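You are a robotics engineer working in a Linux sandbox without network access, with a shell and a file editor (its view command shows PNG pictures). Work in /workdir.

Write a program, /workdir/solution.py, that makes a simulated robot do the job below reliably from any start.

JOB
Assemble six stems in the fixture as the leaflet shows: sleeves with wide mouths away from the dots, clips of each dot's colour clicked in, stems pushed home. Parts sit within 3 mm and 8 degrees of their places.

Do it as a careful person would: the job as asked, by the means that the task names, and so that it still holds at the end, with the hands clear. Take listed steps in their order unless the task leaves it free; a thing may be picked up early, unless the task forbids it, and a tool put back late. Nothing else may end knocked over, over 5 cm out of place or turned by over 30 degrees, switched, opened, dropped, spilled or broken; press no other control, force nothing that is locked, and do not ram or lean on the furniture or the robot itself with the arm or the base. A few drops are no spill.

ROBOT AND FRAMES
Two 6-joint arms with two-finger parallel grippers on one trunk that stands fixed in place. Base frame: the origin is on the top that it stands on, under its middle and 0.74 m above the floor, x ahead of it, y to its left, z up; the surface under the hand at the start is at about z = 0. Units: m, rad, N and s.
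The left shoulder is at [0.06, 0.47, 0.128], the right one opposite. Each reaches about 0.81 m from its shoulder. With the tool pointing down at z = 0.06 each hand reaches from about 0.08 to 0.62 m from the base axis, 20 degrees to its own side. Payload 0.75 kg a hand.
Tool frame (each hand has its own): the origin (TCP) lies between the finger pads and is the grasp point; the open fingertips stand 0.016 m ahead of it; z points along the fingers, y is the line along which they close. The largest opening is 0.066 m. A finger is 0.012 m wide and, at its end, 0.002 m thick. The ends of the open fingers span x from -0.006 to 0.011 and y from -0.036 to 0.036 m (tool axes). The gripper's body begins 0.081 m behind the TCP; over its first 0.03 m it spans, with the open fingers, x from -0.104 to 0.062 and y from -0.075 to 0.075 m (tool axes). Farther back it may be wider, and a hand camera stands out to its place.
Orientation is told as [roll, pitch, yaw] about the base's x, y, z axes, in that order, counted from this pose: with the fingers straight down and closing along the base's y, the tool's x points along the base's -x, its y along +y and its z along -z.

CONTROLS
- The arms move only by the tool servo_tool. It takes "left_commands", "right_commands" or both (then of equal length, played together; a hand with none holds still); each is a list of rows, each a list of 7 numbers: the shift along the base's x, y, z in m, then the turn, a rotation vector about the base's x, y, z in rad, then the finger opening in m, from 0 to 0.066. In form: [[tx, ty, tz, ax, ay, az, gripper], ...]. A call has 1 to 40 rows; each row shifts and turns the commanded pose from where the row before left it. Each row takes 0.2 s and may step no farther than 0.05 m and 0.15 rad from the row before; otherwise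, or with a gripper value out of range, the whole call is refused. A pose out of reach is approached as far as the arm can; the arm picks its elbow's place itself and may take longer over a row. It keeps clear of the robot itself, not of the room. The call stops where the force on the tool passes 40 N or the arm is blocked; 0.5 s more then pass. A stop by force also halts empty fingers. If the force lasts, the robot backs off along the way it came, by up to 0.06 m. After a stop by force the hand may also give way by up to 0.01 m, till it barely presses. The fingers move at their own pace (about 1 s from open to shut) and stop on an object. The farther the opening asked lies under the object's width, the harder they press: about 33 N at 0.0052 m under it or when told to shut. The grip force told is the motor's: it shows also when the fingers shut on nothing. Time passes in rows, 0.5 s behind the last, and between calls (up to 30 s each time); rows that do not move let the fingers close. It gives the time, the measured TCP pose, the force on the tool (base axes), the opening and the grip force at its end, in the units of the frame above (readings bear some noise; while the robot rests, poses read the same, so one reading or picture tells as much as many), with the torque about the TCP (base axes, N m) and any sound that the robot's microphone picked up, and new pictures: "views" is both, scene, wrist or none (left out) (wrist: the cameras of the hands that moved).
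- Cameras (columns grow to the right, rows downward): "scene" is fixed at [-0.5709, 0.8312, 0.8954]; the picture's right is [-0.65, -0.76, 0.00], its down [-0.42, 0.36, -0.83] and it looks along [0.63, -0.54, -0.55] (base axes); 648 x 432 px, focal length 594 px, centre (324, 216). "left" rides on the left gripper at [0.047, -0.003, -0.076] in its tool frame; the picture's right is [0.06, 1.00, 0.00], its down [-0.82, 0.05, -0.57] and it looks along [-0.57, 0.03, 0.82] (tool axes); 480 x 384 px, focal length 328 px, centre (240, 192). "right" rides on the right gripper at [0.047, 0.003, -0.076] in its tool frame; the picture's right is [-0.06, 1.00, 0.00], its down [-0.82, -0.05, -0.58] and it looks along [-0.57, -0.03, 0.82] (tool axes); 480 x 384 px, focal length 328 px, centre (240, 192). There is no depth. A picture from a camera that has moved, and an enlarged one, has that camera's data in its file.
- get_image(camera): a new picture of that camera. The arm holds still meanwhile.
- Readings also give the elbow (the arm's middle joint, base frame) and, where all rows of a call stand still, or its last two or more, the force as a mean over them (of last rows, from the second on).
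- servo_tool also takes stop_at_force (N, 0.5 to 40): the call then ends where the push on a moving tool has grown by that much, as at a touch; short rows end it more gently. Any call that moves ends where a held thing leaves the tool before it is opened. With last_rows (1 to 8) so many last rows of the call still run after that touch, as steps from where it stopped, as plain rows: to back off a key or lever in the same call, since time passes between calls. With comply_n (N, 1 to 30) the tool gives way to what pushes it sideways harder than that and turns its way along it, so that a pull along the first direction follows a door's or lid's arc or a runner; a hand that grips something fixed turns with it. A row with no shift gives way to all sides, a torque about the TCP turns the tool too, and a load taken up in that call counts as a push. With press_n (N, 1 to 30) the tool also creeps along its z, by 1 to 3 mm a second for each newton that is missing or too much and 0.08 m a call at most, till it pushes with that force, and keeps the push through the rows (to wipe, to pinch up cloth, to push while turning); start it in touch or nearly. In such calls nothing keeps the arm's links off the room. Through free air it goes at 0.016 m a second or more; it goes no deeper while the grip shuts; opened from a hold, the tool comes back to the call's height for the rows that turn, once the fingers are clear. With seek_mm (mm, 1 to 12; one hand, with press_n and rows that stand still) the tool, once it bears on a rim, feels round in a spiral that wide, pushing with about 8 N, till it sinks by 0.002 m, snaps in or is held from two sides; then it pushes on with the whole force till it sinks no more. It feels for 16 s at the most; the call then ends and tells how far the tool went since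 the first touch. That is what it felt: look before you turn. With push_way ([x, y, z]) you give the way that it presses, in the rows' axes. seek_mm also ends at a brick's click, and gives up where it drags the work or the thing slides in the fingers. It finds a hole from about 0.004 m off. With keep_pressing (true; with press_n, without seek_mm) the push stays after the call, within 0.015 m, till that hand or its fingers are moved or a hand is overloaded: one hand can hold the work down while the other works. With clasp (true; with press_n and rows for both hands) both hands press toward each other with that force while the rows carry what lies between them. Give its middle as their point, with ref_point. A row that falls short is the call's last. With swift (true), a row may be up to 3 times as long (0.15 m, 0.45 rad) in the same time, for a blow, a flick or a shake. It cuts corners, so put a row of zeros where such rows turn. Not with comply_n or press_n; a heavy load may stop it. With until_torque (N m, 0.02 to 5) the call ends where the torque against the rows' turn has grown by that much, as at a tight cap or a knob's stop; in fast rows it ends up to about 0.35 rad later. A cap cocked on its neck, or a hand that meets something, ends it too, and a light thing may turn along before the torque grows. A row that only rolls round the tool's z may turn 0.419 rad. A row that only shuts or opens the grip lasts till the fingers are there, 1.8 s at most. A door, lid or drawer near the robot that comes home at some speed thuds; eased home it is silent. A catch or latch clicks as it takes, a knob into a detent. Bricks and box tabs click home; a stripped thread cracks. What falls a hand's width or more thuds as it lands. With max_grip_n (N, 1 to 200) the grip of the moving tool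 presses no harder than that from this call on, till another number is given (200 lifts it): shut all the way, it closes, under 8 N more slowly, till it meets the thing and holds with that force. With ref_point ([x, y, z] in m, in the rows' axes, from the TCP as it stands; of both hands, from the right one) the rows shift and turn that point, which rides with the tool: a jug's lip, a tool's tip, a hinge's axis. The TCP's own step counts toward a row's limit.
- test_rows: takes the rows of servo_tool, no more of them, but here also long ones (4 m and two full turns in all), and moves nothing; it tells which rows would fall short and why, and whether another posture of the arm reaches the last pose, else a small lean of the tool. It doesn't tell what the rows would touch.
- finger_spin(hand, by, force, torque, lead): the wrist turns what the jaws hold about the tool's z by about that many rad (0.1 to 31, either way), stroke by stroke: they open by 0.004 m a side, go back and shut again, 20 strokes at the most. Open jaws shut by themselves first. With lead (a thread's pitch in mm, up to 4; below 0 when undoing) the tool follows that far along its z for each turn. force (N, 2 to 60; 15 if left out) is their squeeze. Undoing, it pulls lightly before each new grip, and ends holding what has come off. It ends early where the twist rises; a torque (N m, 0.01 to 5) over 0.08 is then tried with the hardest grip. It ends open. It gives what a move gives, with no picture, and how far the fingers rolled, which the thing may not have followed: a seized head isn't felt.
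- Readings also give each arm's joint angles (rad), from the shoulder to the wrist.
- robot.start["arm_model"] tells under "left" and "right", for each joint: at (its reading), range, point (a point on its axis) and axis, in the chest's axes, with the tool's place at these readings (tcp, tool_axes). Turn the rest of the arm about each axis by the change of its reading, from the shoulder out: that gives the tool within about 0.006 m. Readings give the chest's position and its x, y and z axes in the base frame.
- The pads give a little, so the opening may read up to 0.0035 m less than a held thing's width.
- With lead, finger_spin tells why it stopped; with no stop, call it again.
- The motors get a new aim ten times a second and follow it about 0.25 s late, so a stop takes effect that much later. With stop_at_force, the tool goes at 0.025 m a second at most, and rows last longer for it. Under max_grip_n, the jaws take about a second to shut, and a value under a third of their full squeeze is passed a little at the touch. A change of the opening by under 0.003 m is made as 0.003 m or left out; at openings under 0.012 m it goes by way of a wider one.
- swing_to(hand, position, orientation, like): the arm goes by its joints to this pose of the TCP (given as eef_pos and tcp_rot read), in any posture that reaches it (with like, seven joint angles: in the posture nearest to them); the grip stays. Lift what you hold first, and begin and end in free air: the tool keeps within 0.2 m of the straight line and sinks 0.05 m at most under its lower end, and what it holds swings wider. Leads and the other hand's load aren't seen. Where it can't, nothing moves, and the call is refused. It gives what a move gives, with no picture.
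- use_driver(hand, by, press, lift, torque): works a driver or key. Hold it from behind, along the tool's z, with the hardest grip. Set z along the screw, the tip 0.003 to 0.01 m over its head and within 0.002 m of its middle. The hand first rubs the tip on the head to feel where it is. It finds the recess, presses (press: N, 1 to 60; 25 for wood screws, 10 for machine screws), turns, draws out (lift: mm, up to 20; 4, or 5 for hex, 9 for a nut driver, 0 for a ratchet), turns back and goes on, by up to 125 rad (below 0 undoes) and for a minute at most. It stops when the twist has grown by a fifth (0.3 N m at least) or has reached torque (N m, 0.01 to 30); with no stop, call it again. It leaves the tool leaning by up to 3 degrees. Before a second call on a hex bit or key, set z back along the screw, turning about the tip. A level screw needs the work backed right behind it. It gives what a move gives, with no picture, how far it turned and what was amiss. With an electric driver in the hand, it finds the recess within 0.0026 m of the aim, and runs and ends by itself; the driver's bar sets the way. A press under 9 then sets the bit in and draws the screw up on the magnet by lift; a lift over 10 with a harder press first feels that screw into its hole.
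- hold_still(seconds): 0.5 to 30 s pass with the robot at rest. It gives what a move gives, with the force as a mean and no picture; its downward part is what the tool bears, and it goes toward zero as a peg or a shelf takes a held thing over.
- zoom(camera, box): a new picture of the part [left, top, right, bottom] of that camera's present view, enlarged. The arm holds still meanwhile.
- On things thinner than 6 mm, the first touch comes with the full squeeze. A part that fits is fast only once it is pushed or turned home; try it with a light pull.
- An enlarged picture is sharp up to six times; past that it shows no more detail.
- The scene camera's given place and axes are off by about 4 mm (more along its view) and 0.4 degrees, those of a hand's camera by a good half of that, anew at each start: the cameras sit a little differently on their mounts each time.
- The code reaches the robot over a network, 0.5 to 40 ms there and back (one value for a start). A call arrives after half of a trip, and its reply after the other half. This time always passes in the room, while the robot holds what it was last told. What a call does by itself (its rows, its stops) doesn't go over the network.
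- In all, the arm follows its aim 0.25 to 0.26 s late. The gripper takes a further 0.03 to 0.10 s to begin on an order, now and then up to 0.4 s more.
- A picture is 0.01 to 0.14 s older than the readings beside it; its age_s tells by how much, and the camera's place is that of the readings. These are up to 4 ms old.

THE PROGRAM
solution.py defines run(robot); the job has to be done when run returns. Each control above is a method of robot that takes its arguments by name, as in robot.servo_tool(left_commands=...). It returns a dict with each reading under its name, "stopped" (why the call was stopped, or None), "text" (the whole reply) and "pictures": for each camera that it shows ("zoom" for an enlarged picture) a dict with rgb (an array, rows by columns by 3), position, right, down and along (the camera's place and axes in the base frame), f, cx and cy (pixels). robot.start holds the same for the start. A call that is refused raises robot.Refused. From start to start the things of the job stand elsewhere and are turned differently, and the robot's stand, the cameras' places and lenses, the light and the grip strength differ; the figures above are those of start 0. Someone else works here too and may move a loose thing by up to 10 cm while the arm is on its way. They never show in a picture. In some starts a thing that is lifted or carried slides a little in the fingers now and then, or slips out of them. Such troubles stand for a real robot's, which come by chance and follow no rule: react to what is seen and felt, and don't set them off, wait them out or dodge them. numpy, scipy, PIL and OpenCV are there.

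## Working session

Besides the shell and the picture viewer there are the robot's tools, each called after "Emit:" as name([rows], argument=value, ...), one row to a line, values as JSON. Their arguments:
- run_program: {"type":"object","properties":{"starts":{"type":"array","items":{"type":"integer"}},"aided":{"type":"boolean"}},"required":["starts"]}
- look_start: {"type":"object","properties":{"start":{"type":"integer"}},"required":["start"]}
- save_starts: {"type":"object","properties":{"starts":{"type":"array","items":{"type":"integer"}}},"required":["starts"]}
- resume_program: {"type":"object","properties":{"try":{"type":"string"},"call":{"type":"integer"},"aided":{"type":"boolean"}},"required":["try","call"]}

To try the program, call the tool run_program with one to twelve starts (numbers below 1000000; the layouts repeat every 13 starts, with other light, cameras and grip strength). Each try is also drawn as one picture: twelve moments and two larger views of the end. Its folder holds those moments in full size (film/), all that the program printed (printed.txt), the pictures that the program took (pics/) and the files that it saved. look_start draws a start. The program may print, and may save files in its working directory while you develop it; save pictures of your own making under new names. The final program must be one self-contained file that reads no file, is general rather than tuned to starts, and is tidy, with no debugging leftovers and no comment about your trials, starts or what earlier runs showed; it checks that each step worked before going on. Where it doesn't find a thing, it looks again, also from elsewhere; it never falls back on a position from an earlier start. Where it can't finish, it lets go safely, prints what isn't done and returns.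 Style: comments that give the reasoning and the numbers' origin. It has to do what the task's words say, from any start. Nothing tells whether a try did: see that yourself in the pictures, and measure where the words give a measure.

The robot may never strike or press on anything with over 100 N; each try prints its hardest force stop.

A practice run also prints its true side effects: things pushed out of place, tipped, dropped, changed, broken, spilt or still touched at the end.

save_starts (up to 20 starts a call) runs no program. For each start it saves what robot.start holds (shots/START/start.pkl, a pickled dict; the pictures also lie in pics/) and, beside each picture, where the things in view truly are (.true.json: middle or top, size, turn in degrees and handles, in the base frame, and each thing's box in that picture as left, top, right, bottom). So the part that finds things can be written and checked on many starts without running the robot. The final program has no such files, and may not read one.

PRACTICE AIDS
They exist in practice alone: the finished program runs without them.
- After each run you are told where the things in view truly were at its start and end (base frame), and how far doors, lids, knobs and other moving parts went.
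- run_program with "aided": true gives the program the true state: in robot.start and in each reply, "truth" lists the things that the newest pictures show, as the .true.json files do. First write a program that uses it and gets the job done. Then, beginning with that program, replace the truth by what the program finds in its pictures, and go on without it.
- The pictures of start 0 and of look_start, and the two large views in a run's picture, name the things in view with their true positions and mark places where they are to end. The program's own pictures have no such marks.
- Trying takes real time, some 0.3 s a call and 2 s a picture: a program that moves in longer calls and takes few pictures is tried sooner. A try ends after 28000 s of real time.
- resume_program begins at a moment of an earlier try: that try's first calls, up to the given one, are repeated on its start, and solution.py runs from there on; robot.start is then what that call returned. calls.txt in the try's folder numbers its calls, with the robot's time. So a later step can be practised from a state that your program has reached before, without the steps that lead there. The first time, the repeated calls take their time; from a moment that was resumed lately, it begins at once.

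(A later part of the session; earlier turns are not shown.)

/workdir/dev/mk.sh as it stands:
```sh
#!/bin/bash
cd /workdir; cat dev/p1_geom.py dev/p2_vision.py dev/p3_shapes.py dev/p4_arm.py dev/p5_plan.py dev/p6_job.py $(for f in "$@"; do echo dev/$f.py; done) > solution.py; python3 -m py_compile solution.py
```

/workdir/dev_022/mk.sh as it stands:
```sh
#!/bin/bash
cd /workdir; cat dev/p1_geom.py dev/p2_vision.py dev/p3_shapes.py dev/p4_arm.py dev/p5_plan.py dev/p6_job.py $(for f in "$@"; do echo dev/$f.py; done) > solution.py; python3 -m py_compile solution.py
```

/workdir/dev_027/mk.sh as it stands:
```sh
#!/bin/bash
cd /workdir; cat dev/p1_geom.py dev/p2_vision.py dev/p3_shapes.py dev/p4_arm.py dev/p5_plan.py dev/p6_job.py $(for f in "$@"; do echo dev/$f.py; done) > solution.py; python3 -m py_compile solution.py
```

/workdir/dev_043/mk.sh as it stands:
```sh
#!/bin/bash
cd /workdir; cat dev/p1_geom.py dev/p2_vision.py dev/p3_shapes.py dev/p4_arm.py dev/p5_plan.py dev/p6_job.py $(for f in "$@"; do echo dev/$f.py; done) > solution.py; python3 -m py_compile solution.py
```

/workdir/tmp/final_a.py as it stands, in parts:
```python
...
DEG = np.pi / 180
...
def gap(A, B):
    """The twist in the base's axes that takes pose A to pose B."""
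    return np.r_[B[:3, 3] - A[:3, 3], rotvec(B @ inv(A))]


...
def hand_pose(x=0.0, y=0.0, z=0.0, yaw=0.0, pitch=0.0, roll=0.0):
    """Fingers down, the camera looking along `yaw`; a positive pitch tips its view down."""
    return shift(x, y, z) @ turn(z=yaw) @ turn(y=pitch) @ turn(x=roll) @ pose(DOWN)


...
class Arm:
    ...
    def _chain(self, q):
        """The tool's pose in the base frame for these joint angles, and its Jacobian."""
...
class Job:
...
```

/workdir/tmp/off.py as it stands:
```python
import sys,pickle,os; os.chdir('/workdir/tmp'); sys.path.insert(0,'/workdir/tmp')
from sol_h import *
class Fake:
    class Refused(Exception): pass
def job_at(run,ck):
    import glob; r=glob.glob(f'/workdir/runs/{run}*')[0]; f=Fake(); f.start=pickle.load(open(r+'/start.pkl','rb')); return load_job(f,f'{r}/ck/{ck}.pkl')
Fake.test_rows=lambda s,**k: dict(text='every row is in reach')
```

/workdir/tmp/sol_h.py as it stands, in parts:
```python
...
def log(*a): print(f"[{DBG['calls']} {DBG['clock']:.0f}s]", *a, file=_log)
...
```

Emit:
run_program(starts=[208,209,210,211,212,213,214,215,216,217,218,219])

```text
start 208: the program ran to its end; ended at 1144 s after 760 calls; force stops 0; side effects: none; picture: runs/056_start208/film.png
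truly, at the start (base frame, m): large grey sleeve middle [0.15, -0.043, 0.013], turned -97.0 degrees; thick orange stem middle [0.12, 0.244, 0.006], turned -117.0 degrees; large grey sleeve middle [0.324, -0.347, 0.013], turned 94.0 degrees; thick orange stem middle [0.29, 0.396, 0.006], turned -93.0 degrees; large grey sleeve middle [0.423, -0.181, 0.013], turned 158.0 degrees; thick orange stem middle [0.339, 0.298, 0.006], turned -86.0 degrees; large grey sleeve middle [0.09, -0.271, 0.013], turned 151.0 degrees; thick orange stem middle [0.388, 0.274, 0.006], turned -94.0 degrees; large grey sleeve middle [0.515, -0.309, 0.013], turned -99.0 degrees; thick orange stem middle [0.432, 0.308, 0.006], turned -90.0 degrees; large grey sleeve middle [0.434, -0.407, 0.013], turned -80.0 degrees; thick orange stem middle [0.557, 0.338, 0.006], turned 38.0 degrees; clip board middle [0.25, -0.259, 0.008], turned -93.0 degrees; cordless inspection lamp middle [0.101, 0.739, 0.238], turned -145.0 degrees
truly, at the end (base frame, m): large grey sleeve middle [0.245, 0.001, 0.043], turned -90.0 degrees; thick orange stem middle [0.486, -0.032, 0.04], turned -90.0 degrees; large grey sleeve middle [0.437, 0.001, 0.043], turned -90.0 degrees; thick orange stem middle [0.388, -0.031, 0.04], turned -90.0 degrees; large grey sleeve middle [0.389, 0.001, 0.043], turned -90.0 degrees; thick orange stem middle [0.438, -0.031, 0.04], turned -90.0 degrees; large grey sleeve middle [0.485, 0.001, 0.043], turned -90.0 degrees; thick orange stem middle [0.34, -0.031, 0.04], turned -90.0 degrees; large grey sleeve middle [0.293, 0.001, 0.043], turned -90.0 degrees; thick orange stem middle [0.293, -0.031, 0.04], turned -90.0 degrees; large grey sleeve middle [0.341, 0.001, 0.043], turned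 -90.0 degrees; thick orange stem middle [0.246, -0.031, 0.04], turned -90.0 degrees; red clip middle [0.245, -0.002, 0.055], turned -90.0 degrees; blue clip middle [0.389, -0.002, 0.055], turned -89.0 degrees; green clip middle [0.341, -0.002, 0.055], turned -90.0 degrees; blue clip middle [0.293, -0.002, 0.055], turned -91.0 degrees
All six stems are assembled.

start 209: the program ran to its end; ended at 1133 s after 783 calls; force stops 0; side effects: none; picture: runs/056_start209/film.png
truly, at the start (base frame, m): large grey sleeve middle [0.074, -0.227, 0.013], turned -80.0 degrees; thick orange stem middle [0.154, 0.187, 0.006], turned 85.0 degrees; large grey sleeve middle [0.488, -0.247, 0.013], turned 178.0 degrees; thick orange stem middle [0.256, 0.204, 0.006], turned -73.0 degrees; large grey sleeve middle [0.309, -0.311, 0.013], turned 91.0 degrees; thick orange stem middle [0.324, 0.31, 0.006], turned -88.0 degrees; large grey sleeve middle [0.451, -0.364, 0.013], turned -81.0 degrees; thick orange stem middle [0.371, 0.349, 0.006], turned -86.0 degrees; large grey sleeve middle [0.455, -0.139, 0.013], turned -10.0 degrees; thick orange stem middle [0.42, 0.225, 0.006], turned -92.0 degrees; large grey sleeve middle [0.246, -0.498, 0.013], turned -120.0 degrees; thick orange stem middle [0.598, 0.342, 0.006], turned -114.0 degrees; red clip middle [0.242, -0.184, 0.02], turned -92.0 degrees; clip board middle [0.238, -0.278, 0.008], turned -92.0 degrees; cordless inspection lamp middle [0.1, 0.739, 0.238], turned -145.0 degrees
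truly, at the end (base frame, m): large grey sleeve middle [0.485, 0.001, 0.043], turned -90.0 degrees; thick orange stem middle [0.245, -0.031, 0.04], turned -90.0 degrees; large grey sleeve middle [0.342, 0.001, 0.043], turned -90.0 degrees; thick orange stem middle [0.294, -0.031, 0.04], turned -90.0 degrees; large grey sleeve middle [0.438, 0.001, 0.043], turned -90.0 degrees; thick orange stem middle [0.438, -0.031, 0.04], turned -90.0 degrees; large grey sleeve middle [0.389, 0.001, 0.043], turned -90.0 degrees; thick orange stem middle [0.388, -0.024, 0.04], turned -90.0 degrees; large grey sleeve middle [0.245, 0.001, 0.043], turned -90.0 degrees; thick orange stem middle [0.342, -0.031, 0.04], turned -90.0 degrees; large grey sleeve middle [0.294, 0.001, 0.043], turned -90.0 degrees; thick orange stem middle [0.485, -0.031, 0.04], turned -90.0 degrees; red clip middle [0.485, -0.002, 0.055], turned -89.0 degrees; blue clip middle [0.389, -0.002, 0.055], turned -90.0 degrees; green clip middle [0.342, -0.002, 0.055], turned -91.0 degrees; blue clip middle [0.294, -0.002, 0.055], turned -92.0 degrees
Bay 5: the stem has slipped out.
All six stems are assembled.

start 210: the program ran to its end; ended at 1263 s after 837 calls; force stops 0; side effects: none; picture: runs/056_start210/film.png
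truly, at the start (base frame, m): large grey sleeve middle [0.073, -0.16, 0.013], turned 55.0 degrees; thick orange stem middle [0.043, 0.183, 0.006], turned -173.0 degrees; large grey sleeve middle [0.438, -0.38, 0.013], turned 99.0 degrees; thick orange stem middle [0.231, 0.299, 0.006], turned -88.0 degrees; large grey sleeve middle [0.361, -0.236, 0.013], turned 166.0 degrees; thick orange stem middle [0.272, 0.311, 0.006], turned -92.0 degrees; large grey sleeve middle [0.269, -0.23, 0.013], turned -86.0 degrees; thick orange stem middle [0.335, 0.272, 0.006], turned -91.0 degrees; large grey sleeve middle [0.3, -0.131, 0.013], turned 11.0 degrees; thick orange stem middle [0.174, 0.379, 0.006], turned -92.0 degrees; large grey sleeve middle [0.307, -0.378, 0.013], turned 96.0 degrees; thick orange stem middle [0.519, 0.357, 0.006], turned 52.0 degrees; clip board middle [0.207, -0.294, 0.008], turned -91.0 degrees; cordless inspection lamp middle [0.051, 0.739, 0.238], turned -145.0 degrees; cordless inspection lamp switch middle [0.054, 0.654, 0.032], slid to -0.0 (shut 0.0, open 0.002)
truly, at the end (base frame, m): large grey sleeve middle [0.243, 0.001, 0.043], turned -90.0 degrees; thick orange stem middle [0.194, -0.031, 0.04], turned -90.0 degrees; large grey sleeve middle [0.34, 0.001, 0.043], turned -90.0 degrees; thick orange stem middle [0.435, -0.032, 0.04], turned -90.0 degrees; large grey sleeve middle [0.435, 0.001, 0.043], turned -90.0 degrees; thick orange stem middle [0.242, -0.031, 0.04], turned -90.0 degrees; large grey sleeve middle [0.387, 0.001, 0.043], turned -90.0 degrees; thick orange stem middle [0.34, -0.031, 0.04], turned -90.0 degrees; large grey sleeve middle [0.194, 0.001, 0.043], turned -90.0 degrees; thick orange stem middle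 [0.387, -0.031, 0.04], turned -90.0 degrees; large grey sleeve middle [0.291, 0.001, 0.043], turned -90.0 degrees; thick orange stem middle [0.291, -0.031, 0.04], turned -90.0 degrees; red clip middle [0.435, -0.002, 0.055], turned -91.0 degrees; green clip middle [0.387, -0.002, 0.055], turned -89.0 degrees; clip board middle [0.205, -0.294, 0.008], turned -90.0 degrees; cordless inspection lamp middle [0.051, 0.739, 0.238], turned -145.0 degrees
truly, parts that move: cordless inspection lamp switch slides from 0 (shut) to 2 (open) mm: -0 at the start, -0 to -0 on the way, -0 at the end
Bay 6: the fingers did not close on the red clip.
All six stems are assembled.

start 211: the program ran to its end; ended at 1361 s after 916 calls; force stops 0; side effects: none; picture: runs/056_start211/film.png
truly, at the start (base frame, m): large grey sleeve middle [0.507, -0.415, 0.013], turned -106.0 degrees; thick orange stem middle [0.267, 0.216, 0.006], turned -79.0 degrees; large grey sleeve middle [0.285, -0.46, 0.013], turned 99.0 degrees; thick orange stem middle [0.106, 0.294, 0.006], turned -112.0 degrees; large grey sleeve middle [0.368, -0.251, 0.013], turned -110.0 degrees; thick orange stem middle [0.325, 0.276, 0.006], turned -88.0 degrees; large grey sleeve middle [0.409, -0.4, 0.013], turned -53.0 degrees; thick orange stem middle [0.38, 0.224, 0.006], turned -85.0 degrees; large grey sleeve middle [0.638, -0.296, 0.013], turned -16.0 degrees; thick orange stem middle [0.447, 0.331, 0.006], turned -94.0 degrees; large grey sleeve middle [0.444, -0.265, 0.013], turned -91.0 degrees; thick orange stem middle [0.64, 0.337, 0.006], turned -54.0 degrees; clip board middle [0.147, -0.288, 0.008], turned -70.0 degrees; cordless inspection lamp middle [0.101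, 0.739, 0.238], turned -145.0 degrees; cordless inspection lamp switch middle [0.104, 0.654, 0.032], slid to -0.0 (shut 0.0, open 0.002)
truly, at the end (base frame, m): large grey sleeve middle [0.294, 0.001, 0.043], turned -90.0 degrees; thick orange stem middle [0.245, -0.031, 0.04], turned -90.0 degrees; large grey sleeve middle [0.246, 0.001, 0.043], turned -90.0 degrees; thick orange stem middle [0.485, -0.032, 0.04], turned -90.0 degrees; large grey sleeve middle [0.437, 0.001, 0.043], turned -90.0 degrees; thick orange stem middle [0.438, -0.031, 0.04], turned -90.0 degrees; large grey sleeve middle [0.342, 0.001, 0.043], turned -90.0 degrees; thick orange stem middle [0.391, -0.031, 0.04], turned -90.0 degrees; large grey sleeve middle [0.484, 0.001, 0.043], turned -90.0 degrees; thick orange stem middle [0.293, -0.031, 0.04], turned -90.0 degrees; large grey sleeve middle [0.39, 0.001, 0.043], turned -90.0 degrees; thick orange stem middle [0.341, -0.031, 0.04], turned -90.0 degrees; green clip middle [0.437, -0.002, 0.055], turned -90.0 degrees; red clip middle [0.484, -0.002, 0.055], turned -90.0 degrees; clip board middle [0.145, -0.289, 0.008], turned -70.0 degrees; cordless inspection lamp middle [0.101, 0.739, 0.238], turned -145.0 degrees
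truly, parts that move: cordless inspection lamp switch slides from 0 (shut) to 2 (open) mm: -0 at the start, -0 to -0 on the way, -0 at the end
All six stems are assembled.

start 212: the program ran to its end; ended at 1328 s after 881 calls; force stops 0; side effects: none; picture: runs/056_start212/film.png
truly, at the start (base frame, m): large grey sleeve middle [0.272, -0.191, 0.013], turned -84.0 degrees; thick orange stem middle [0.206, 0.293, 0.006], turned -91.0 degrees; large grey sleeve middle [0.0, -0.272, 0.013], turned 98.0 degrees; thick orange stem middle [0.245, 0.304, 0.006], turned -90.0 degrees; large grey sleeve middle [0.494, -0.407, 0.013], turned 162.0 degrees; thick orange stem middle [0.097, 0.195, 0.006], turned 129.0 degrees; large grey sleeve middle [0.405, -0.497, 0.013], turned -14.0 degrees; thick orange stem middle [0.312, 0.252, 0.006], turned -93.0 degrees; large grey sleeve middle [0.389, -0.231, 0.013], turned -32.0 degrees; thick orange stem middle [0.374, 0.32, 0.006], turned -95.0 degrees; large grey sleeve middle [0.294, -0.335, 0.013], turned 179.0 degrees; thick orange stem middle [0.483, 0.374, 0.006], turned 114.0 degrees; red clip middle [0.183, -0.178, 0.02], turned -93.0 degrees; blue clip middle [0.179, -0.254, 0.02], turned -93.0 degrees; green clip middle [0.175, -0.329, 0.02], turned -93.0 degrees; red clip middle [0.181, -0.216, 0.02], turned -93.0 degrees
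truly, at the end (base frame, m): large grey sleeve middle [0.388, 0.001, 0.043], turned -90.0 degrees; thick orange stem middle [0.435, -0.032, 0.04], turned -90.0 degrees; large grey sleeve middle [0.435, 0.001, 0.043], turned -90.0 degrees; thick orange stem middle [0.195, -0.031, 0.04], turned -90.0 degrees; large grey sleeve middle [0.292, 0.001, 0.043], turned -90.0 degrees; thick orange stem middle [0.244, -0.031, 0.04], turned -90.0 degrees; large grey sleeve middle [0.196, 0.001, 0.043], turned -90.0 degrees; thick orange stem middle [0.388, -0.032, 0.04], turned -90.0 degrees; large grey sleeve middle [0.339, 0.001, 0.043], turned -90.0 degrees; thick orange stem middle [0.338, -0.031, 0.04], turned -90.0 degrees; large grey sleeve middle [0.244, 0.001, 0.043], turned -90.0 degrees; thick orange stem middle [0.29, -0.031, 0.04], turned -90.0 degrees; red clip middle [0.435, -0.002, 0.055], turned -90.0 degrees; blue clip middle [0.339, -0.002, 0.055], turned -89.0 degrees; green clip middle [0.292, -0.002, 0.055], turned -90.0 degrees; blue clip middle [0.244, -0.002, 0.055], turned -92.0 degrees
Bay 6: the sleeve has slipped out.
Bay 6: the sleeve does not sit in its cradle.
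Bay 6: the stem is stuck.
All six stems are assembled.

start 213: the program ran to its end; ended at 1162 s after 825 calls; force stops 0; side effects: none; picture: runs/056_start213/film.png
truly, at the start (base frame, m): large grey sleeve middle [0.366, -0.23, 0.013], turned -104.0 degrees; thick orange stem middle [0.153, 0.221, 0.006], turned -61.0 degrees; large grey sleeve middle [0.311, -0.489, 0.013], turned 24.0 degrees; thick orange stem middle [0.271, 0.249, 0.006], turned -100.0 degrees; large grey sleeve middle [0.263, -0.361, 0.013], turned 73.0 degrees; thick orange stem middle [0.551, 0.349, 0.006], turned 43.0 degrees; large grey sleeve middle [0.333, -0.357, 0.013], turned -93.0 degrees; thick orange stem middle [0.335, 0.223, 0.006], turned -96.0 degrees; large grey sleeve middle [0.458, -0.407, 0.013], turned 95.0 degrees; thick orange stem middle [0.391, 0.304, 0.006], turned -87.0 degrees; large grey sleeve middle [0.498, -0.278, 0.013], turned 176.0 degrees; thick orange stem middle [0.43, 0.306, 0.006], turned -90.0 degrees; red clip middle [0.187, -0.164, 0.02], turned -100.0 degrees; blue clip middle [0.174, -0.239, 0.02], turned -100.0 degrees; green clip middle [0.16, -0.314, 0.02], turned -100.0 degrees; blue clip middle [0.167, -0.276, 0.02], turned -100.0 degrees
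truly, at the end (base frame, m): large grey sleeve middle [0.435, 0.001, 0.043], turned -90.0 degrees; thick orange stem middle [0.435, -0.031, 0.04], turned -90.0 degrees; large grey sleeve middle [0.291, 0.001, 0.043], turned -90.0 degrees; thick orange stem middle [0.195, -0.031, 0.04], turned -90.0 degrees; large grey sleeve middle [0.244, 0.001, 0.043], turned -90.0 degrees; thick orange stem middle [0.243, -0.031, 0.04], turned -90.0 degrees; large grey sleeve middle [0.339, 0.001, 0.043], turned -90.0 degrees; thick orange stem middle [0.388, -0.031, 0.04], turned -90.0 degrees; large grey sleeve middle [0.388, 0.001, 0.043], turned -90.0 degrees; thick orange stem middle [0.34, -0.031, 0.04], turned -90.0 degrees; large grey sleeve middle [0.195, 0.001, 0.043], turned -90.0 degrees; thick orange stem middle [0.291, -0.031, 0.04], turned -90.0 degrees; red clip middle [0.195, -0.002, 0.055], turned -91.0 degrees; blue clip middle [0.339, -0.002, 0.055], turned -90.0 degrees; green clip middle [0.388, -0.002, 0.055], turned -88.0 degrees; blue clip middle [0.244, -0.002, 0.055], turned -89.0 degrees
Bay 3: the stem is stuck.
Bay 3: the stem is stuck.
Bay 3: the stem is stuck.
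All six stems are assembled.

start 214: the program ran to its end; ended at 1188 s after 814 calls; force stops 0; side effects: none; picture: runs/056_start214/film.png
truly, at the start (base frame, m): large grey sleeve middle [0.097, -0.259, 0.013], turned -104.0 degrees; thick orange stem middle [0.121, 0.318, 0.006], turned -147.0 degrees; large grey sleeve middle [0.241, -0.484, 0.013], turned 41.0 degrees; thick orange stem middle [0.143, 0.177, 0.006], turned 8.0 degrees; large grey sleeve middle [0.084, -0.012, 0.013], turned -95.0 degrees; thick orange stem middle [0.29, 0.297, 0.006], turned -91.0 degrees; large grey sleeve middle [0.327, -0.377, 0.013], turned 5.0 degrees; thick orange stem middle [0.34, 0.246, 0.006], turned -83.0 degrees; large grey sleeve middle [0.6, -0.349, 0.013], turned 52.0 degrees; thick orange stem middle [0.385, 0.297, 0.006], turned -89.0 degrees; large grey sleeve middle [0.419, -0.268, 0.013], turned 85.0 degrees; thick orange stem middle [0.453, 0.243, 0.006], turned -90.0 degrees; red clip middle [0.212, -0.154, 0.02], turned -88.0 degrees; clip board middle [0.215, -0.249, 0.008], turned -88.0 degrees; cordless inspection lamp middle [0.051, 0.739, 0.238], turned -145.0 degrees
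truly, at the end (base frame, m): large grey sleeve middle [0.435, 0.001, 0.043], turned -90.0 degrees; thick orange stem middle [0.435, -0.032, 0.04], turned -90.0 degrees; large grey sleeve middle [0.291, 0.001, 0.043], turned -90.0 degrees; thick orange stem middle [0.387, -0.032, 0.04], turned -90.0 degrees; large grey sleeve middle [0.195, 0.001, 0.043], turned -90.0 degrees; thick orange stem middle [0.338, -0.031, 0.04], turned -90.0 degrees; large grey sleeve middle [0.388, 0.001, 0.043], turned -90.0 degrees; thick orange stem middle [0.243, -0.031, 0.04], turned -90.0 degrees; large grey sleeve middle [0.243, 0.001, 0.043], turned -90.0 degrees; thick orange stem middle [0.292, -0.031, 0.04], turned -90.0 degrees; large grey sleeve middle [0.339, 0.001, 0.043], turned -90.0 degrees; thick orange stem middle [0.194, -0.031, 0.04], turned -90.0 degrees; red clip middle [0.195, -0.002, 0.055], turned -90.0 degrees; blue clip middle [0.339, -0.002, 0.055], turned -90.0 degrees; green clip middle [0.388, -0.002, 0.055], turned -91.0 degrees; blue clip middle [0.243, -0.002, 0.055], turned -91.0 degrees
Bay 1: the sleeve is caught on the posts.
All six stems are assembled.

start 215: the program ran to its end; ended at 1120 s after 772 calls; force stops 0; side effects: none; picture: runs/056_start215/film.png
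truly, at the start (base frame, m): large grey sleeve middle [0.34, -0.191, 0.013], turned -87.0 degrees; thick orange stem middle [0.214, 0.333, 0.006], turned -96.0 degrees; large grey sleeve middle [0.303, -0.414, 0.013], turned 54.0 degrees; thick orange stem middle [0.147, 0.191, 0.006], turned -97.0 degrees; large grey sleeve middle [0.426, -0.428, 0.013], turned 1.0 degrees; thick orange stem middle [0.291, 0.358, 0.006], turned -86.0 degrees; large grey sleeve middle [-0.004, -0.236, 0.013], turned 74.0 degrees; thick orange stem middle [0.34, 0.399, 0.006], turned -94.0 degrees; large grey sleeve middle [0.432, -0.166, 0.013], turned -64.0 degrees; thick orange stem middle [0.385, 0.297, 0.006], turned -89.0 degrees; large grey sleeve middle [0.473, -0.281, 0.013], turned -168.0 degrees; thick orange stem middle [0.489, 0.413, 0.006], turned -91.0 degrees; clip board middle [0.201, -0.3, 0.008], turned -96.0 degrees; cordless inspection lamp middle [0.05, 0.739, 0.238], turned -145.0 degrees
truly, at the end (base frame, m): large grey sleeve middle [0.387, 0.001, 0.043], turned -90.0 degrees; thick orange stem middle [0.387, -0.031, 0.04], turned -90.0 degrees; large grey sleeve middle [0.292, 0.001, 0.043], turned -90.0 degrees; thick orange stem middle [0.195, -0.031, 0.04], turned -90.0 degrees; large grey sleeve middle [0.243, 0.001, 0.043], turned -90.0 degrees; thick orange stem middle [0.339, -0.031, 0.04], turned -90.0 degrees; large grey sleeve middle [0.436, 0.001, 0.043], turned -90.0 degrees; thick orange stem middle [0.291, -0.031, 0.04], turned -90.0 degrees; large grey sleeve middle [0.195, 0.001, 0.043], turned -90.0 degrees; thick orange stem middle [0.436, -0.031, 0.04], turned -90.0 degrees; large grey sleeve middle [0.339, 0.001, 0.043], turned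 -90.0 degrees; thick orange stem middle [0.243, -0.031, 0.04], turned -90.0 degrees; red clip middle [0.436, -0.002, 0.055], turned -90.0 degrees; blue clip middle [0.339, -0.002, 0.055], turned -89.0 degrees; green clip middle [0.387, -0.002, 0.055], turned -92.0 degrees; blue clip middle [0.243, -0.002, 0.055], turned -93.0 degrees
All six stems are assembled.

start 216: the program ran to its end; ended at 812 s after 402 calls; force stops 0; side effects: none; picture: runs/056_start216/film.png
truly, at the start (base frame, m): large grey sleeve middle [0.124, -0.053, 0.013], turned -92.0 degrees; thick orange stem middle [0.063, 0.258, 0.006], turned 161.0 degrees; large grey sleeve middle [0.513, -0.408, 0.013], turned 169.0 degrees; thick orange stem middle [0.483, 0.341, 0.006], turned 94.0 degrees; large grey sleeve middle [0.233, -0.137, 0.013], turned 1.0 degrees; thick orange stem middle [0.258, 0.307, 0.006], turned 86.0 degrees; large grey sleeve middle [0.412, -0.297, 0.013], turned -10.0 degrees; thick orange stem middle [0.352, 0.381, 0.006], turned -80.0 degrees; large grey sleeve middle [0.365, -0.173, 0.013], turned 132.0 degrees; thick orange stem middle [0.242, 0.121, 0.006], turned -167.0 degrees; large grey sleeve middle [-0.014, -0.213, 0.013], turned -111.0 degrees; thick orange stem middle [0.421, 0.288, 0.006], turned -90.0 degrees; clip board middle [0.211, -0.293, 0.008], turned -87.0 degrees; cordless inspection lamp middle [0.051, 0.739, 0.238], turned -145.0 degrees
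truly, at the end (base frame, m): large grey sleeve middle [0.243, 0.002, 0.043], turned -90.0 degrees; thick orange stem middle [0.063, 0.258, 0.006], turned 161.0 degrees; large grey sleeve middle [0.339, 0.002, 0.043], turned -90.0 degrees; thick orange stem middle [0.483, 0.341, 0.006], turned 94.0 degrees; large grey sleeve middle [0.195, 0.001, 0.043], turned -90.0 degrees; thick orange stem middle [0.258, 0.307, 0.006], turned 86.0 degrees; large grey sleeve middle [0.29, 0.002, 0.043], turned -90.0 degrees; thick orange stem middle [0.352, 0.381, 0.006], turned -80.0 degrees; large grey sleeve middle [0.387, 0.002, 0.043], turned -90.0 degrees; thick orange stem middle [0.194, -0.031, 0.04], turned -90.0 degrees; large grey sleeve middle [-0.068, -0.281, 0.013], turned -111.0 degrees; thick orange stem middle [0.421, 0.288, 0.006], turned -90.0 degrees; red clip middle [0.195, -0.002, 0.055], turned -88.0 degrees; blue clip middle [0.21, -0.274, 0.02], turned -87.0 degrees; green clip middle [0.214, -0.35, 0.02], turned -87.0 degrees; blue clip middle [0.212, -0.312, 0.02], turned -87.0 degrees
Bay 6: no sleeve is to be found.
Bay 6: no sleeve is to be found.
Bay 6: no sleeve is to be found.
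Bay 6: no sleeve is to be found.
Bay 6: no sleeve is to be found.
Bay 6: no sleeve is to be found.
Bay 6: no sleeve is to be found.
Bay 6: no sleeve is to be found.
Bay 6: no sleeve is to be found.
Bay 6: no sleeve is to be found.
Bay 6: no sleeve is to be found.
Bay 6: no sleeve is to be found.
Giving up: bay 6 can't be finished.
Not done: the clip in bay 2, the stem in bay 2, the clip in bay 3, the stem in bay 3, the clip in bay 4, the stem in bay 4, the clip in bay 5, the stem in bay 5, the sleeve in bay 6, the clip in bay 6, the stem in bay 6.

start 217: the program ran to its end; ended at 1082 s after 745 calls; force stops 0; side effects: none; picture: runs/056_start217/film.png
truly, at the start (base frame, m): large grey sleeve middle [0.327, -0.224, 0.013], turned -85.0 degrees; thick orange stem middle [0.268, 0.287, 0.006], turned -93.0 degrees; large grey sleeve middle [0.478, -0.308, 0.013], turned 92.0 degrees; thick orange stem middle [0.078, 0.176, 0.006], turned -110.0 degrees; large grey sleeve middle [0.433, -0.175, 0.013], turned 3.0 degrees; thick orange stem middle [0.338, 0.295, 0.006], turned -75.0 degrees; large grey sleeve middle [0.069, -0.139, 0.013], turned -172.0 degrees; thick orange stem middle [0.287, 0.117, 0.006], turned -169.0 degrees; large grey sleeve middle [0.581, -0.301, 0.013], turned -158.0 degrees; thick orange stem middle [0.457, 0.25, 0.006], turned -83.0 degrees; large grey sleeve middle [0.493, -0.45, 0.013], turned -60.0 degrees; thick orange stem middle [0.564, 0.396, 0.006], turned -67.0 degrees; red clip middle [0.255, -0.173, 0.02], turned -93.0 degrees; blue clip middle [0.251, -0.249, 0.02], turned -93.0 degrees; red clip middle [0.253, -0.211, 0.02], turned -93.0 degrees; clip board middle [0.25, -0.268, 0.008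], turned -93.0 degrees
truly, at the end (base frame, m): large grey sleeve middle [0.438, 0.001, 0.043], turned -90.0 degrees; thick orange stem middle [0.292, -0.031, 0.04], turned -90.0 degrees; large grey sleeve middle [0.485, 0.001, 0.043], turned -90.0 degrees; thick orange stem middle [0.485, -0.031, 0.04], turned -90.0 degrees; large grey sleeve middle [0.388, 0.001, 0.043], turned -90.0 degrees; thick orange stem middle [0.438, -0.032, 0.04], turned -90.0 degrees; large grey sleeve middle [0.246, 0.001, 0.043], turned -90.0 degrees; thick orange stem middle [0.246, -0.031, 0.04], turned -90.0 degrees; large grey sleeve middle [0.293, 0.001, 0.043], turned -90.0 degrees; thick orange stem middle [0.388, -0.032, 0.04], turned -90.0 degrees; large grey sleeve middle [0.342, 0.001, 0.043], turned -90.0 degrees; thick orange stem middle [0.341, -0.031, 0.04], turned -90.0 degrees; red clip middle [0.246, -0.002, 0.055], turned -90.0 degrees; blue clip middle [0.293, -0.002, 0.055], turned -91.0 degrees; green clip middle [0.438, -0.002, 0.055], turned -92.0 degrees; red clip middle [0.485, -0.002, 0.055], turned -91.0 degrees
All six stems are assembled.

start 218: the program ran to its end; ended at 1159 s after 770 calls; force stops 0; side effects: none; picture: runs/056_start218/film.png
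truly, at the start (base frame, m): large grey sleeve middle [0.437, -0.165, 0.013], turned 161.0 degrees; thick orange stem middle [0.165, 0.208, 0.006], turned -171.0 degrees; large grey sleeve middle [0.443, -0.481, 0.013], turned 164.0 degrees; thick orange stem middle [0.18, 0.32, 0.006], turned -170.0 degrees; large grey sleeve middle [0.577, -0.33, 0.013], turned 145.0 degrees; thick orange stem middle [0.352, 0.216, 0.006], turned -88.0 degrees; large grey sleeve middle [0.332, -0.372, 0.013], turned -23.0 degrees; thick orange stem middle [0.61, 0.337, 0.006], turned -61.0 degrees; large grey sleeve middle [0.378, -0.253, 0.013], turned -3.0 degrees; thick orange stem middle [0.425, 0.277, 0.006], turned -79.0 degrees; large grey sleeve middle [0.259, -0.463, 0.013], turned -7.0 degrees; thick orange stem middle [0.491, 0.27, 0.006], turned -87.0 degrees; clip board middle [0.171, -0.3, 0.008], turned -80.0 degrees; cordless inspection lamp middle [0.101, 0.739, 0.238], turned -145.0 degrees
truly, at the end (base frame, m): large grey sleeve middle [0.245, 0.001, 0.043], turned -90.0 degrees; thick orange stem middle [0.485, -0.032, 0.04], turned -90.0 degrees; large grey sleeve middle [0.294, 0.001, 0.043], turned -90.0 degrees; thick orange stem middle [0.244, -0.031, 0.04], turned -90.0 degrees; large grey sleeve middle [0.437, 0.001, 0.043], turned -90.0 degrees; thick orange stem middle [0.438, -0.032, 0.04], turned -90.0 degrees; large grey sleeve middle [0.485, 0.001, 0.043], turned -90.0 degrees; thick orange stem middle [0.388, -0.032, 0.04], turned -90.0 degrees; large grey sleeve middle [0.389, 0.001, 0.043], turned -90.0 degrees; thick orange stem middle [0.293, -0.031, 0.04], turned -90.0 degrees; large grey sleeve middle [0.342, 0.001, 0.043], turned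 -90.0 degrees; thick orange stem middle [0.342, -0.031, 0.04], turned -90.0 degrees; red clip middle [0.485, -0.002, 0.055], turned -89.0 degrees; blue clip middle [0.294, -0.002, 0.055], turned -89.0 degrees; green clip middle [0.437, -0.002, 0.055], turned -90.0 degrees; green clip middle [0.342, -0.002, 0.055], turned -90.0 degrees
Bay 2: the right arm did not get there.
All six stems are assembled.

start 219: the program ran to its end; ended at 1474 s after 966 calls; force stops 0; side effects: none; picture: runs/056_start219/film.png
truly, at the start (base frame, m): large grey sleeve middle [0.286, -0.317, 0.013], turned -89.0 degrees; thick orange stem middle [0.12, 0.106, 0.006], turned -109.0 degrees; large grey sleeve middle [0.424, -0.494, 0.013], turned 14.0 degrees; thick orange stem middle [0.139, 0.348, 0.006], turned -1.0 degrees; large grey sleeve middle [0.314, -0.17, 0.013], turned 106.0 degrees; thick orange stem middle [0.298, 0.337, 0.006], turned -89.0 degrees; large grey sleeve middle [0.412, -0.265, 0.013], turned -111.0 degrees; thick orange stem middle [0.376, 0.203, 0.006], turned -83.0 degrees; large grey sleeve middle [0.112, -0.124, 0.013], turned -170.0 degrees; thick orange stem middle [0.489, 0.347, 0.006], turned -96.0 degrees; large grey sleeve middle [0.538, -0.355, 0.013], turned -140.0 degrees; thick orange stem middle [0.439, 0.307, 0.006], turned -91.0 degrees; leaflet middle [0.578, -0.013, 0.133], turned -91.0 degrees; clip board middle [0.202, -0.318, 0.008], turned -89.0 degrees
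truly, at the end (base frame, m): large grey sleeve middle [0.292, 0.001, 0.043], turned -90.0 degrees; thick orange stem middle [0.194, -0.031, 0.04], turned -90.0 degrees; large grey sleeve middle [0.244, 0.001, 0.043], turned -90.0 degrees; thick orange stem middle [0.436, -0.031, 0.04], turned -90.0 degrees; large grey sleeve middle [0.388, 0.001, 0.043], turned -90.0 degrees; thick orange stem middle [0.243, -0.031, 0.04], turned -90.0 degrees; large grey sleeve middle [0.435, 0.001, 0.043], turned -90.0 degrees; thick orange stem middle [0.291, -0.031, 0.04], turned -90.0 degrees; large grey sleeve middle [0.195, 0.001, 0.043], turned -90.0 degrees; thick orange stem middle [0.387, -0.031, 0.04], turned -90.0 degrees; large grey sleeve middle [0.34, 0.001, 0.043], turned -90.0 degrees; thick orange stem middle [0.339, -0.031, 0.04], turned -90.0 degrees; red clip middle [0.435, -0.002, 0.055], turned -91.0 degrees; green clip middle [0.388, -0.002, 0.055], turned -90.0 degrees; clip board middle [0.202, -0.318, 0.008], turned -89.0 degrees; cordless inspection lamp middle [0.05, 0.739, 0.238], turned -145.0 degrees
truly, parts that move: cordless inspection lamp switch slides from 0 (shut) to 2 (open) mm: -0 at the start, -0 to -0 on the way, -0 at the end
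Bay 1: the right arm did not get there.
Bay 1: the right arm did not get there.
Bay 1: the clip has not clicked in.
Bay 1: the fingers did not close on the red clip.
Bay 2: the sleeve does not sit in its cradle.
Bay 3: the sleeve has slipped out.
Bay 2: the clip has not clicked in.
Bay 6: the red clip has slipped out.
All six stems are assembled.
```

View /workdir/runs/056_start216/film.png

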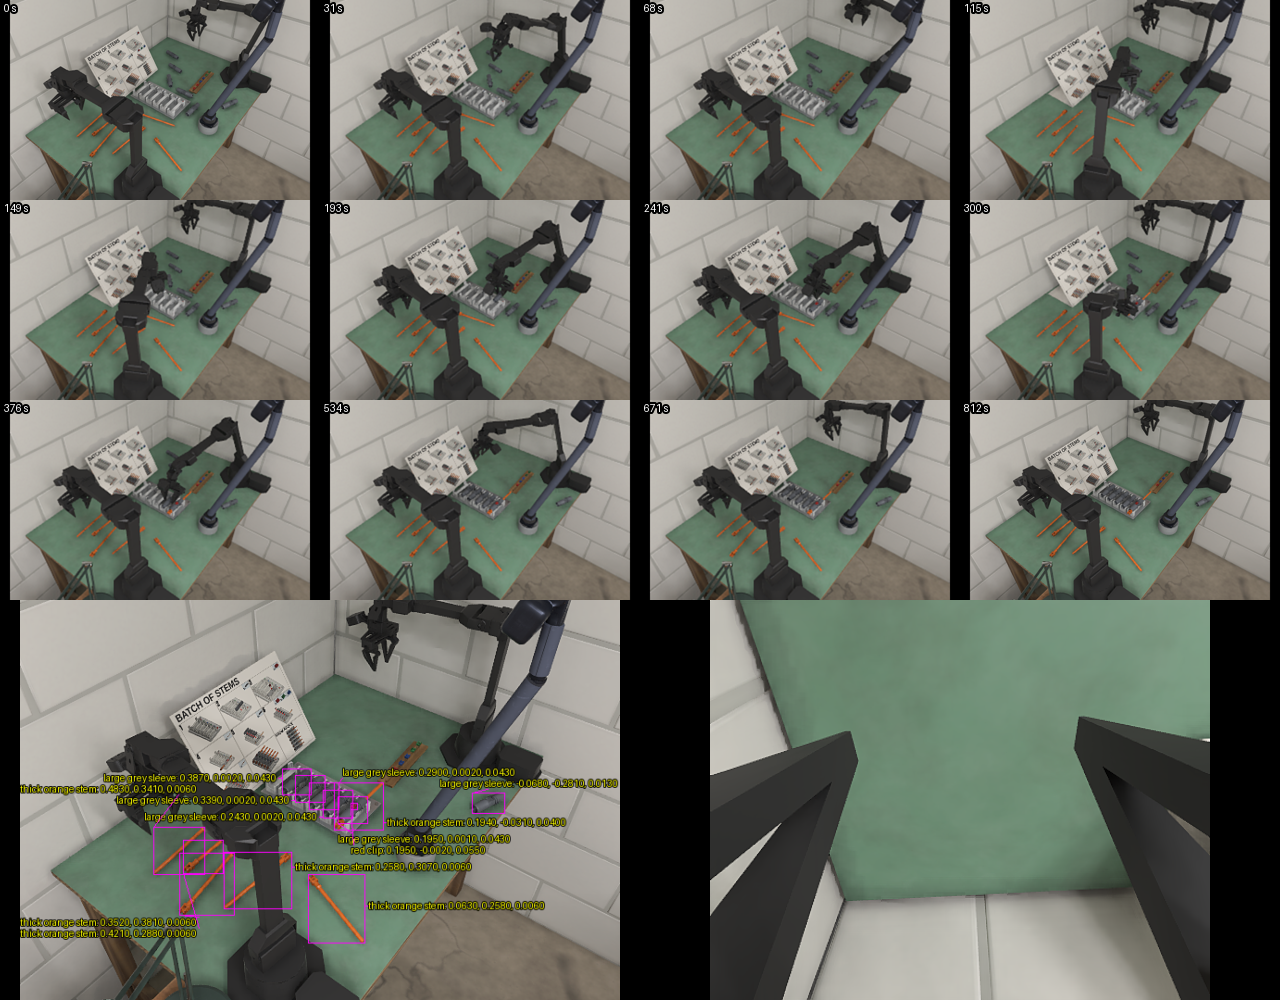

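```bash
cd /workdir; ls runs/056_start216/ runs/056_start216/pics | tr '\n' ' ' | cut -c1-1500; echo; sed -n '1,5p;225,275p' runs/056_start216/calls.txt | cut -c1-150; cat tmp/reach.py | head -40
```

```text
runs/056_start216/: calls.txt film film.png pics printed.txt solution.py  runs/056_start216/pics: 000_left.json 000_left.png 000_right.json 000_right.png 000_scene.json 000_scene.png 003_right.json 003_right.png 004_left.json 004_left.png 007_right.json 007_right.png 010_right.json 010_right.png 012_right.json 012_right.png 015_right.json 015_right.png 017_right.json 017_right.png 020_right.json 020_right.png 022_right.json 022_right.png 023_zoom.json 023_zoom.png 025_zoom.json 025_zoom.png 026_zoom.json 026_zoom.png 027_zoom.json 027_zoom.png 028_zoom.json 028_zoom.png 029_zoom.json 029_zoom.png 032_right.json 032_right.png 035_right.json 035_right.png 038_right.json 038_right.png 039_zoom.json 039_zoom.png 041_zoom.json 041_zoom.png 042_zoom.json 042_zoom.png 043_zoom.json 043_zoom.png 044_zoom.json 044_zoom.png 045_zoom.json 045_zoom.png 049_right.json 049_right.png 050_zoom.json 050_zoom.png 052_zoom.json 052_zoom.png 053_zoom.json 053_zoom.png 055_right.json 055_right.png 056_zoom.json 056_zoom.png 058_zoom.json 058_zoom.png 062_left.json 062_left.png 065_left.json 065_left.png 067_left.json 067_left.png 070_left.json 070_left.png 072_left.json 072_left.png 075_left.json 075_left.png 077_left.json 077_left.png 080_left.json 080_left.png 084_left.json 084_left.png 087_left.json 087_left.png 091_right.json 091_right.png 094_right.json 094_right.png 103_right.json 103_right.png 115_right.json 115_right.png 117_zoom.json 117_zoom.png 119_zoom.json 119_zoom.png 128_right.json

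1 2.0 s servo_tool
2 3.5 s servo_tool
3 3.5 s get_image
4 3.6 s get_image
5 6.8 s servo_tool
225 394.3 s servo_tool
226 395.6 s servo_tool
227 397.4 s servo_tool
228 400.8 s servo_tool
229 400.8 s get_image
230 403.2 s servo_tool
231 404.3 s servo_tool
232 405.7 s servo_tool
233 407.2 s servo_tool
234 407.9 s servo_tool
235 408.6 s servo_tool
236 409.3 s servo_tool
237 410.0 s servo_tool
238 410.9 s servo_tool
239 412.3 s servo_tool
240 413.6 s servo_tool
241 413.6 s get_image
242 419.2 s servo_tool
243 419.2 s get_image
244 422.9 s servo_tool
245 422.9 s get_image
246 424.4 s servo_tool
247 425.3 s servo_tool
248 426.6 s servo_tool
249 427.7 s servo_tool
250 428.9 s servo_tool
251 429.8 s servo_tool
252 431.1 s servo_tool
253 432.8 s servo_tool
254 437.0 s servo_tool
255 437.0 s get_image
256 439.6 s servo_tool
257 440.9 s servo_tool
258 442.2 s servo_tool
259 443.7 s servo_tool
260 444.5 s servo_tool
261 445.2 s servo_tool
262 445.9 s servo_tool
263 447.7 s servo_tool
264 449.2 s servo_tool
265 450.6 s servo_tool
266 450.6 s get_image
267 457.4 s servo_tool
268 457.4 s get_image
269 461.6 s servo_tool
270 461.6 s get_image
271 462.9 s servo_tool
272 464.1 s servo_tool
273 465.4 s servo_tool
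274 466.6 s servo_tool
275 467.9 s servo_tool
from off import *
for run in ('049_start145','049_start144'):
    j=job_at(run,'stem5'); a=j.arms[0]
    for b in j.bays:
        S=b.seat@shift(HOME,0,-2.5); row=[]
        for roll in (42,35,28,14,7,0,-7,-14,-28,-35,-42):
            row.append(f'{roll}:'+'/'.join(f"{j.plan.cost(a,[S@turn(x=roll*DEG)@hand_pose(70,0,z,yaw*DEG) for z in (30,-4)]):.0f}" for yaw in (0,180)))
        print(b.number,' '.join(row).replace('inf','-'))
```

```bash
cd /workdir; cat > dev/x21.py <<'EOF'
def main(robot):
    job = Job(robot); a = job.arms[0]
    log('range', robot.start['arm_model']['right']['range'], 'wrist', a.wrist, a.pivots)
    here = a._chain(a.q)[0]
    for p in ((-68, -281, 25), (-14, -213, 25), (40, -281, 25), (-68, -281, 120)):
        for yaw, pitch, roll in ((90, 0, 0), (0, 0, 0), (160, 0, 0), (160, -30, 0), (70, 0, 0), (160, -50, 0)):
            T = hand_pose(*p, yaw * DEG, pitch * DEG, roll * DEG)
            d = gap(here, T)
            r = robot.test_rows(right_commands=[[*map(float, d[:3] / 1000), *map(float, d[3:]), 0.04]])
            log('TEST', p, yaw, pitch, r['text'][:420].replace('\n', ' | '))
EOF
dev/mk.sh hooks x21
```

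```text
(no output)
```

Emit:
resume_program(try="056_start216", call=2)

```text
start 216: the program ran to its end; ended at 4 s after 24 calls; force stops 0; side effects: none; picture: runs/057_start216/film.png
truly, at the start (base frame, m): large grey sleeve middle [0.124, -0.053, 0.013], turned -92.0 degrees; thick orange stem middle [0.063, 0.258, 0.006], turned 161.0 degrees; large grey sleeve middle [0.513, -0.408, 0.013], turned 169.0 degrees; thick orange stem middle [0.483, 0.341, 0.006], turned 94.0 degrees; large grey sleeve middle [0.233, -0.137, 0.013], turned 1.0 degrees; thick orange stem middle [0.258, 0.307, 0.006], turned 86.0 degrees; large grey sleeve middle [0.412, -0.297, 0.013], turned -10.0 degrees; thick orange stem middle [0.352, 0.381, 0.006], turned -80.0 degrees; large grey sleeve middle [0.365, -0.173, 0.013], turned 132.0 degrees; thick orange stem middle [0.242, 0.121, 0.006], turned -167.0 degrees; large grey sleeve middle [-0.014, -0.213, 0.013], turned -111.0 degrees; thick orange stem middle [0.421, 0.288, 0.006], turned -90.0 degrees; clip board middle [0.211, -0.293, 0.008], turned -87.0 degrees; cordless inspection lamp middle [0.051, 0.739, 0.238], turned -145.0 degrees
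truly, at the end (base frame, m): large grey sleeve middle [0.124, -0.053, 0.013], turned -92.0 degrees; thick orange stem middle [0.063, 0.258, 0.006], turned 161.0 degrees; large grey sleeve middle [0.513, -0.408, 0.013], turned 169.0 degrees; thick orange stem middle [0.483, 0.341, 0.006], turned 94.0 degrees; large grey sleeve middle [0.233, -0.137, 0.013], turned 1.0 degrees; thick orange stem middle [0.258, 0.307, 0.006], turned 86.0 degrees; large grey sleeve middle [0.412, -0.297, 0.013], turned -10.0 degrees; thick orange stem middle [0.352, 0.381, 0.006], turned -80.0 degrees; large grey sleeve middle [0.365, -0.173, 0.013], turned 132.0 degrees; thick orange stem middle [0.242, 0.121, 0.006], turned -167.0 degrees; large grey sleeve middle [-0.014, -0.213, 0.013], turned -111.0 degrees; thick orange stem middle [0.421, 0.288, 0.006], turned -90.0 degrees; clip board middle [0.211, -0.293, 0.008], turned -87.0 degrees; cordless inspection lamp middle [0.051, 0.739, 0.238], turned -145.0 degrees
```

```bash
cd /workdir; cut -c1-520 runs/057_start216/log.txt
```

```text
[0 0s] range [[-3.05433, 3.05433], [-1.81514, 1.22173], [0.0, 0.0], [0.03491, 3.10669], [-3.05433, 3.05433], [-1.8326, 2.19911], [-3.05433, 3.05433]] wrist [  -3.89   -0.01 -215.73] [[  60.2 -469.9   80. ]
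 [  60.2 -469.9  128. ]
 [  49.  -475.3  433.6]
 [ 228.8 -388.7  447.1]
 [ 318.7 -345.4  453.9]
 [ 317.  -346.3  349.1]]
[1 0s] TEST (-68, -281, 25) 90 0 right hand would fall short: row 1 (row 1: the arm would meet the robot's body; short by 0.177 m and 0.524 rad; no clear posture reaches the last pose from here)
[2 0s] TEST (-68, -281, 25) 0 0 right hand would fall short: row 1 (row 1: the arm would meet the robot's body; short by 0.202 m and 0.0 rad; no clear posture reaches the last pose from here)
[3 0s] TEST (-68, -281, 25) 160 0 right hand would fall short: row 1 (row 1: the arm would meet the robot's body; short by 0.172 m and 0.908 rad; no clear posture reaches the last pose from here)
[4 0s] TEST (-68, -281, 25) 160 -30 right hand would fall short: row 1 (row 1: the arm would meet the robot's body; short by 0.077 m and 0.401 rad; no clear posture reaches the last pose from here)
[5 0s] TEST (-68, -281, 25) 70 0 right hand would fall short: row 1 (row 1: the arm would meet the robot's body; short by 0.179 m and 0.401 rad; no clear posture reaches the last pose from here)
[6 0s] TEST (-68, -281, 25) 160 -50 right hand would fall short: row 1 (row 1: the arm would meet the robot's body; short by 0.16 m and 0.855 rad; no clear posture reaches the last pose from here; it does with the tool turned by [-0.087, 0.419, 0.297] rad about the base axes)
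[7 0s] TEST (-14, -213, 25) 90 0 right hand would fall short: row 1 (row 1: the arm would meet the robot's body; short by 0.143 m and 0.454 rad; no clear posture reaches the last pose from here)
[8 0s] TEST (-14, -213, 25) 0 0 right hand would fall short: row 1 (row 1: the arm would meet the robot's body; short by 0.148 m and 0.0 rad; no clear posture reaches the last pose from here)
[9 0s] TEST (-14, -213, 25) 160 0 right hand would fall short: row 1 (row 1: the arm would meet the robot's body; short by 0.138 m and 0.75 rad; no clear posture reaches the last pose from here)
[10 0s] TEST (-14, -213, 25) 160 -30 right hand would fall short: row 1 (row 1: the arm would meet the robot's body; short by 0.03 m and 0.157 rad; no clear posture reaches the last pose from here; it does with the tool turned by [-0.087, 0.227, 0.105] rad about the base axes)
[11 0s] TEST (-14, -213, 25) 70 0 right hand would fall short: row 1 (row 1: the arm would meet the robot's body; short by 0.145 m and 0.349 rad; no clear posture reaches the last pose from here)
[12 0s] TEST (-14, -213, 25) 160 -50 every row is in reach
[13 0s] TEST (40, -281, 25) 90 0 right hand would fall short: row 1 (row 1: the arm would meet the robot's body; short by 0.066 m and 0.244 rad; no clear posture reaches the last pose from here; it does with the tool turned by [0.0, 0.524, 0.017] rad about the base axes)
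[14 0s] TEST (40, -281, 25) 0 0 right hand would fall short: row 1 (row 1: the arm would meet the robot's body; short by 0.072 m and 0.0 rad; no clear posture reaches the last pose from here; it does with the tool turned by [0.0, 0.524, 0.0] rad about the base axes)
[15 0s] TEST (40, -281, 25) 160 0 right hand would fall short: row 1 (row 1: the arm would meet the robot's body; short by 0.063 m and 0.401 rad; no clear posture reaches the last pose from here; it does with the tool turned by [-0.227, 0.471, 0.017] rad about the base axes)
[16 0s] TEST (40, -281, 25) 160 -30 right hand would fall short: row 1 (row 1: the arm would meet the robot's body; short by 0.052 m and 0.332 rad; no clear posture reaches the last pose from here; it does with the tool turned by [-0.209, -0.122, 0.105] rad about the base axes)
[17 0s] TEST (40, -281, 25) 70 0 right hand would fall short: row 1 (row 1: the arm would meet the robot's body; short by 0.069 m and 0.192 rad; no clear posture reaches the last pose from here; it does with the tool turned by [-0.227, 0.471, 0.017] rad about the base axes)
[18 0s] TEST (40, -281, 25) 160 -50 right hand would fall short: row 1 (row 1: the arm would meet the robot's body; short by 0.076 m and 0.506 rad; no clear posture reaches the last pose from here; it does with the tool turned by [-0.175, -0.14, 0.14] rad about the base axes)
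[19 0s] TEST (-68, -281, 120) 90 0 right hand would fall short: row 1 (row 1: the arm would meet the robot's body; short by 0.169 m and 0.524 rad; no clear posture reaches the last pose from here)
[20 0s] TEST (-68, -281, 120) 0 0 right hand would fall short: row 1 (row 1: the arm would meet the robot's body; short by 0.173 m and 0.0 rad; no clear posture reaches the last pose from here)
[21 0s] TEST (-68, -281, 120) 160 0 right hand would fall short: row 1 (row 1: the arm would meet the robot's body; short by 0.164 m and 0.908 rad; no clear posture reaches the last pose from here)
[22 0s] TEST (-68, -281, 120) 160 -30 right hand would fall short: row 1 (row 1: the arm would meet the robot's body; short by 0.074 m and 0.401 rad; no clear posture reaches the last pose from here; it does with the tool turned by [0.175, 0.489, 0.0] rad about the base axes)
[23 0s] TEST (-68, -281, 120) 70 0 right hand would fall short: row 1 (row 1: the arm would meet the robot's body; short by 0.17 m and 0.401 rad; no clear posture reaches the last pose from here)
[24 0s] TEST (-68, -281, 120) 160 -50 right hand would fall short: row 1 (row 1: the arm would meet the robot's body; short by 0.011 m and 0.07 rad; no clear posture reaches the last pose from here; it does with the tool turned by [-0.052, 0.209, 0.14] rad about the base axes)
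[24 0s] END real 4s
```

```bash
cd /workdir; ls runs/056_start209/pics/*.png | sed 's/.*\///;s/.png//' | tail -42 | tr '\n' ' '; cat > tmp/mont.py <<'EOF'
import sys, cv2, numpy as np, glob
run, cols, sc = sys.argv[1], int(sys.argv[2]), float(sys.argv[3])
ims = []
for n in sys.argv[4:]:
    f = glob.glob(f'/workdir/runs/{run}/pics/{int(n):03d}_*.png')[0]
    im = cv2.resize(cv2.convertScaleAbs(cv2.imread(f), alpha=1.25), (int(480 * sc), int(384 * sc)), interpolation=cv2.INTER_AREA if sc < 1 else cv2.INTER_CUBIC)
    cv2.putText(im, n, (4, 16), 0, 0.55, (0, 255, 255), 2); ims.append(im)
while len(ims) % cols: ims.append(ims[0] * 0)
cv2.imwrite('/workdir/tmp/a.png', np.vstack([np.hstack(ims[i:i + cols]) for i in range(0, len(ims), cols)]))
EOF
```

```text
460_zoom 462_zoom 471_right 474_right 481_right 491_zoom 493_zoom 504_right 507_right 518_right 529_left 531_left 544_left 548_left 576_left 578_left 580_left 592_left 596_left 624_left 626_left 628_left 640_left 645_left 672_left 674_left 676_left 690_left 692_left 694_left 719_left 721_left 734_left 738_left 766_left 768_left 770_left 791_left 793_left 806_left 811_left 838_left 
```

```bash
cd /workdir; python3 tmp/mont.py 056_start209 4 0.8 645 672 690 692 694 719 721 734 738 766 768 770 791 806 811 838
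```

```text
(no output)
```

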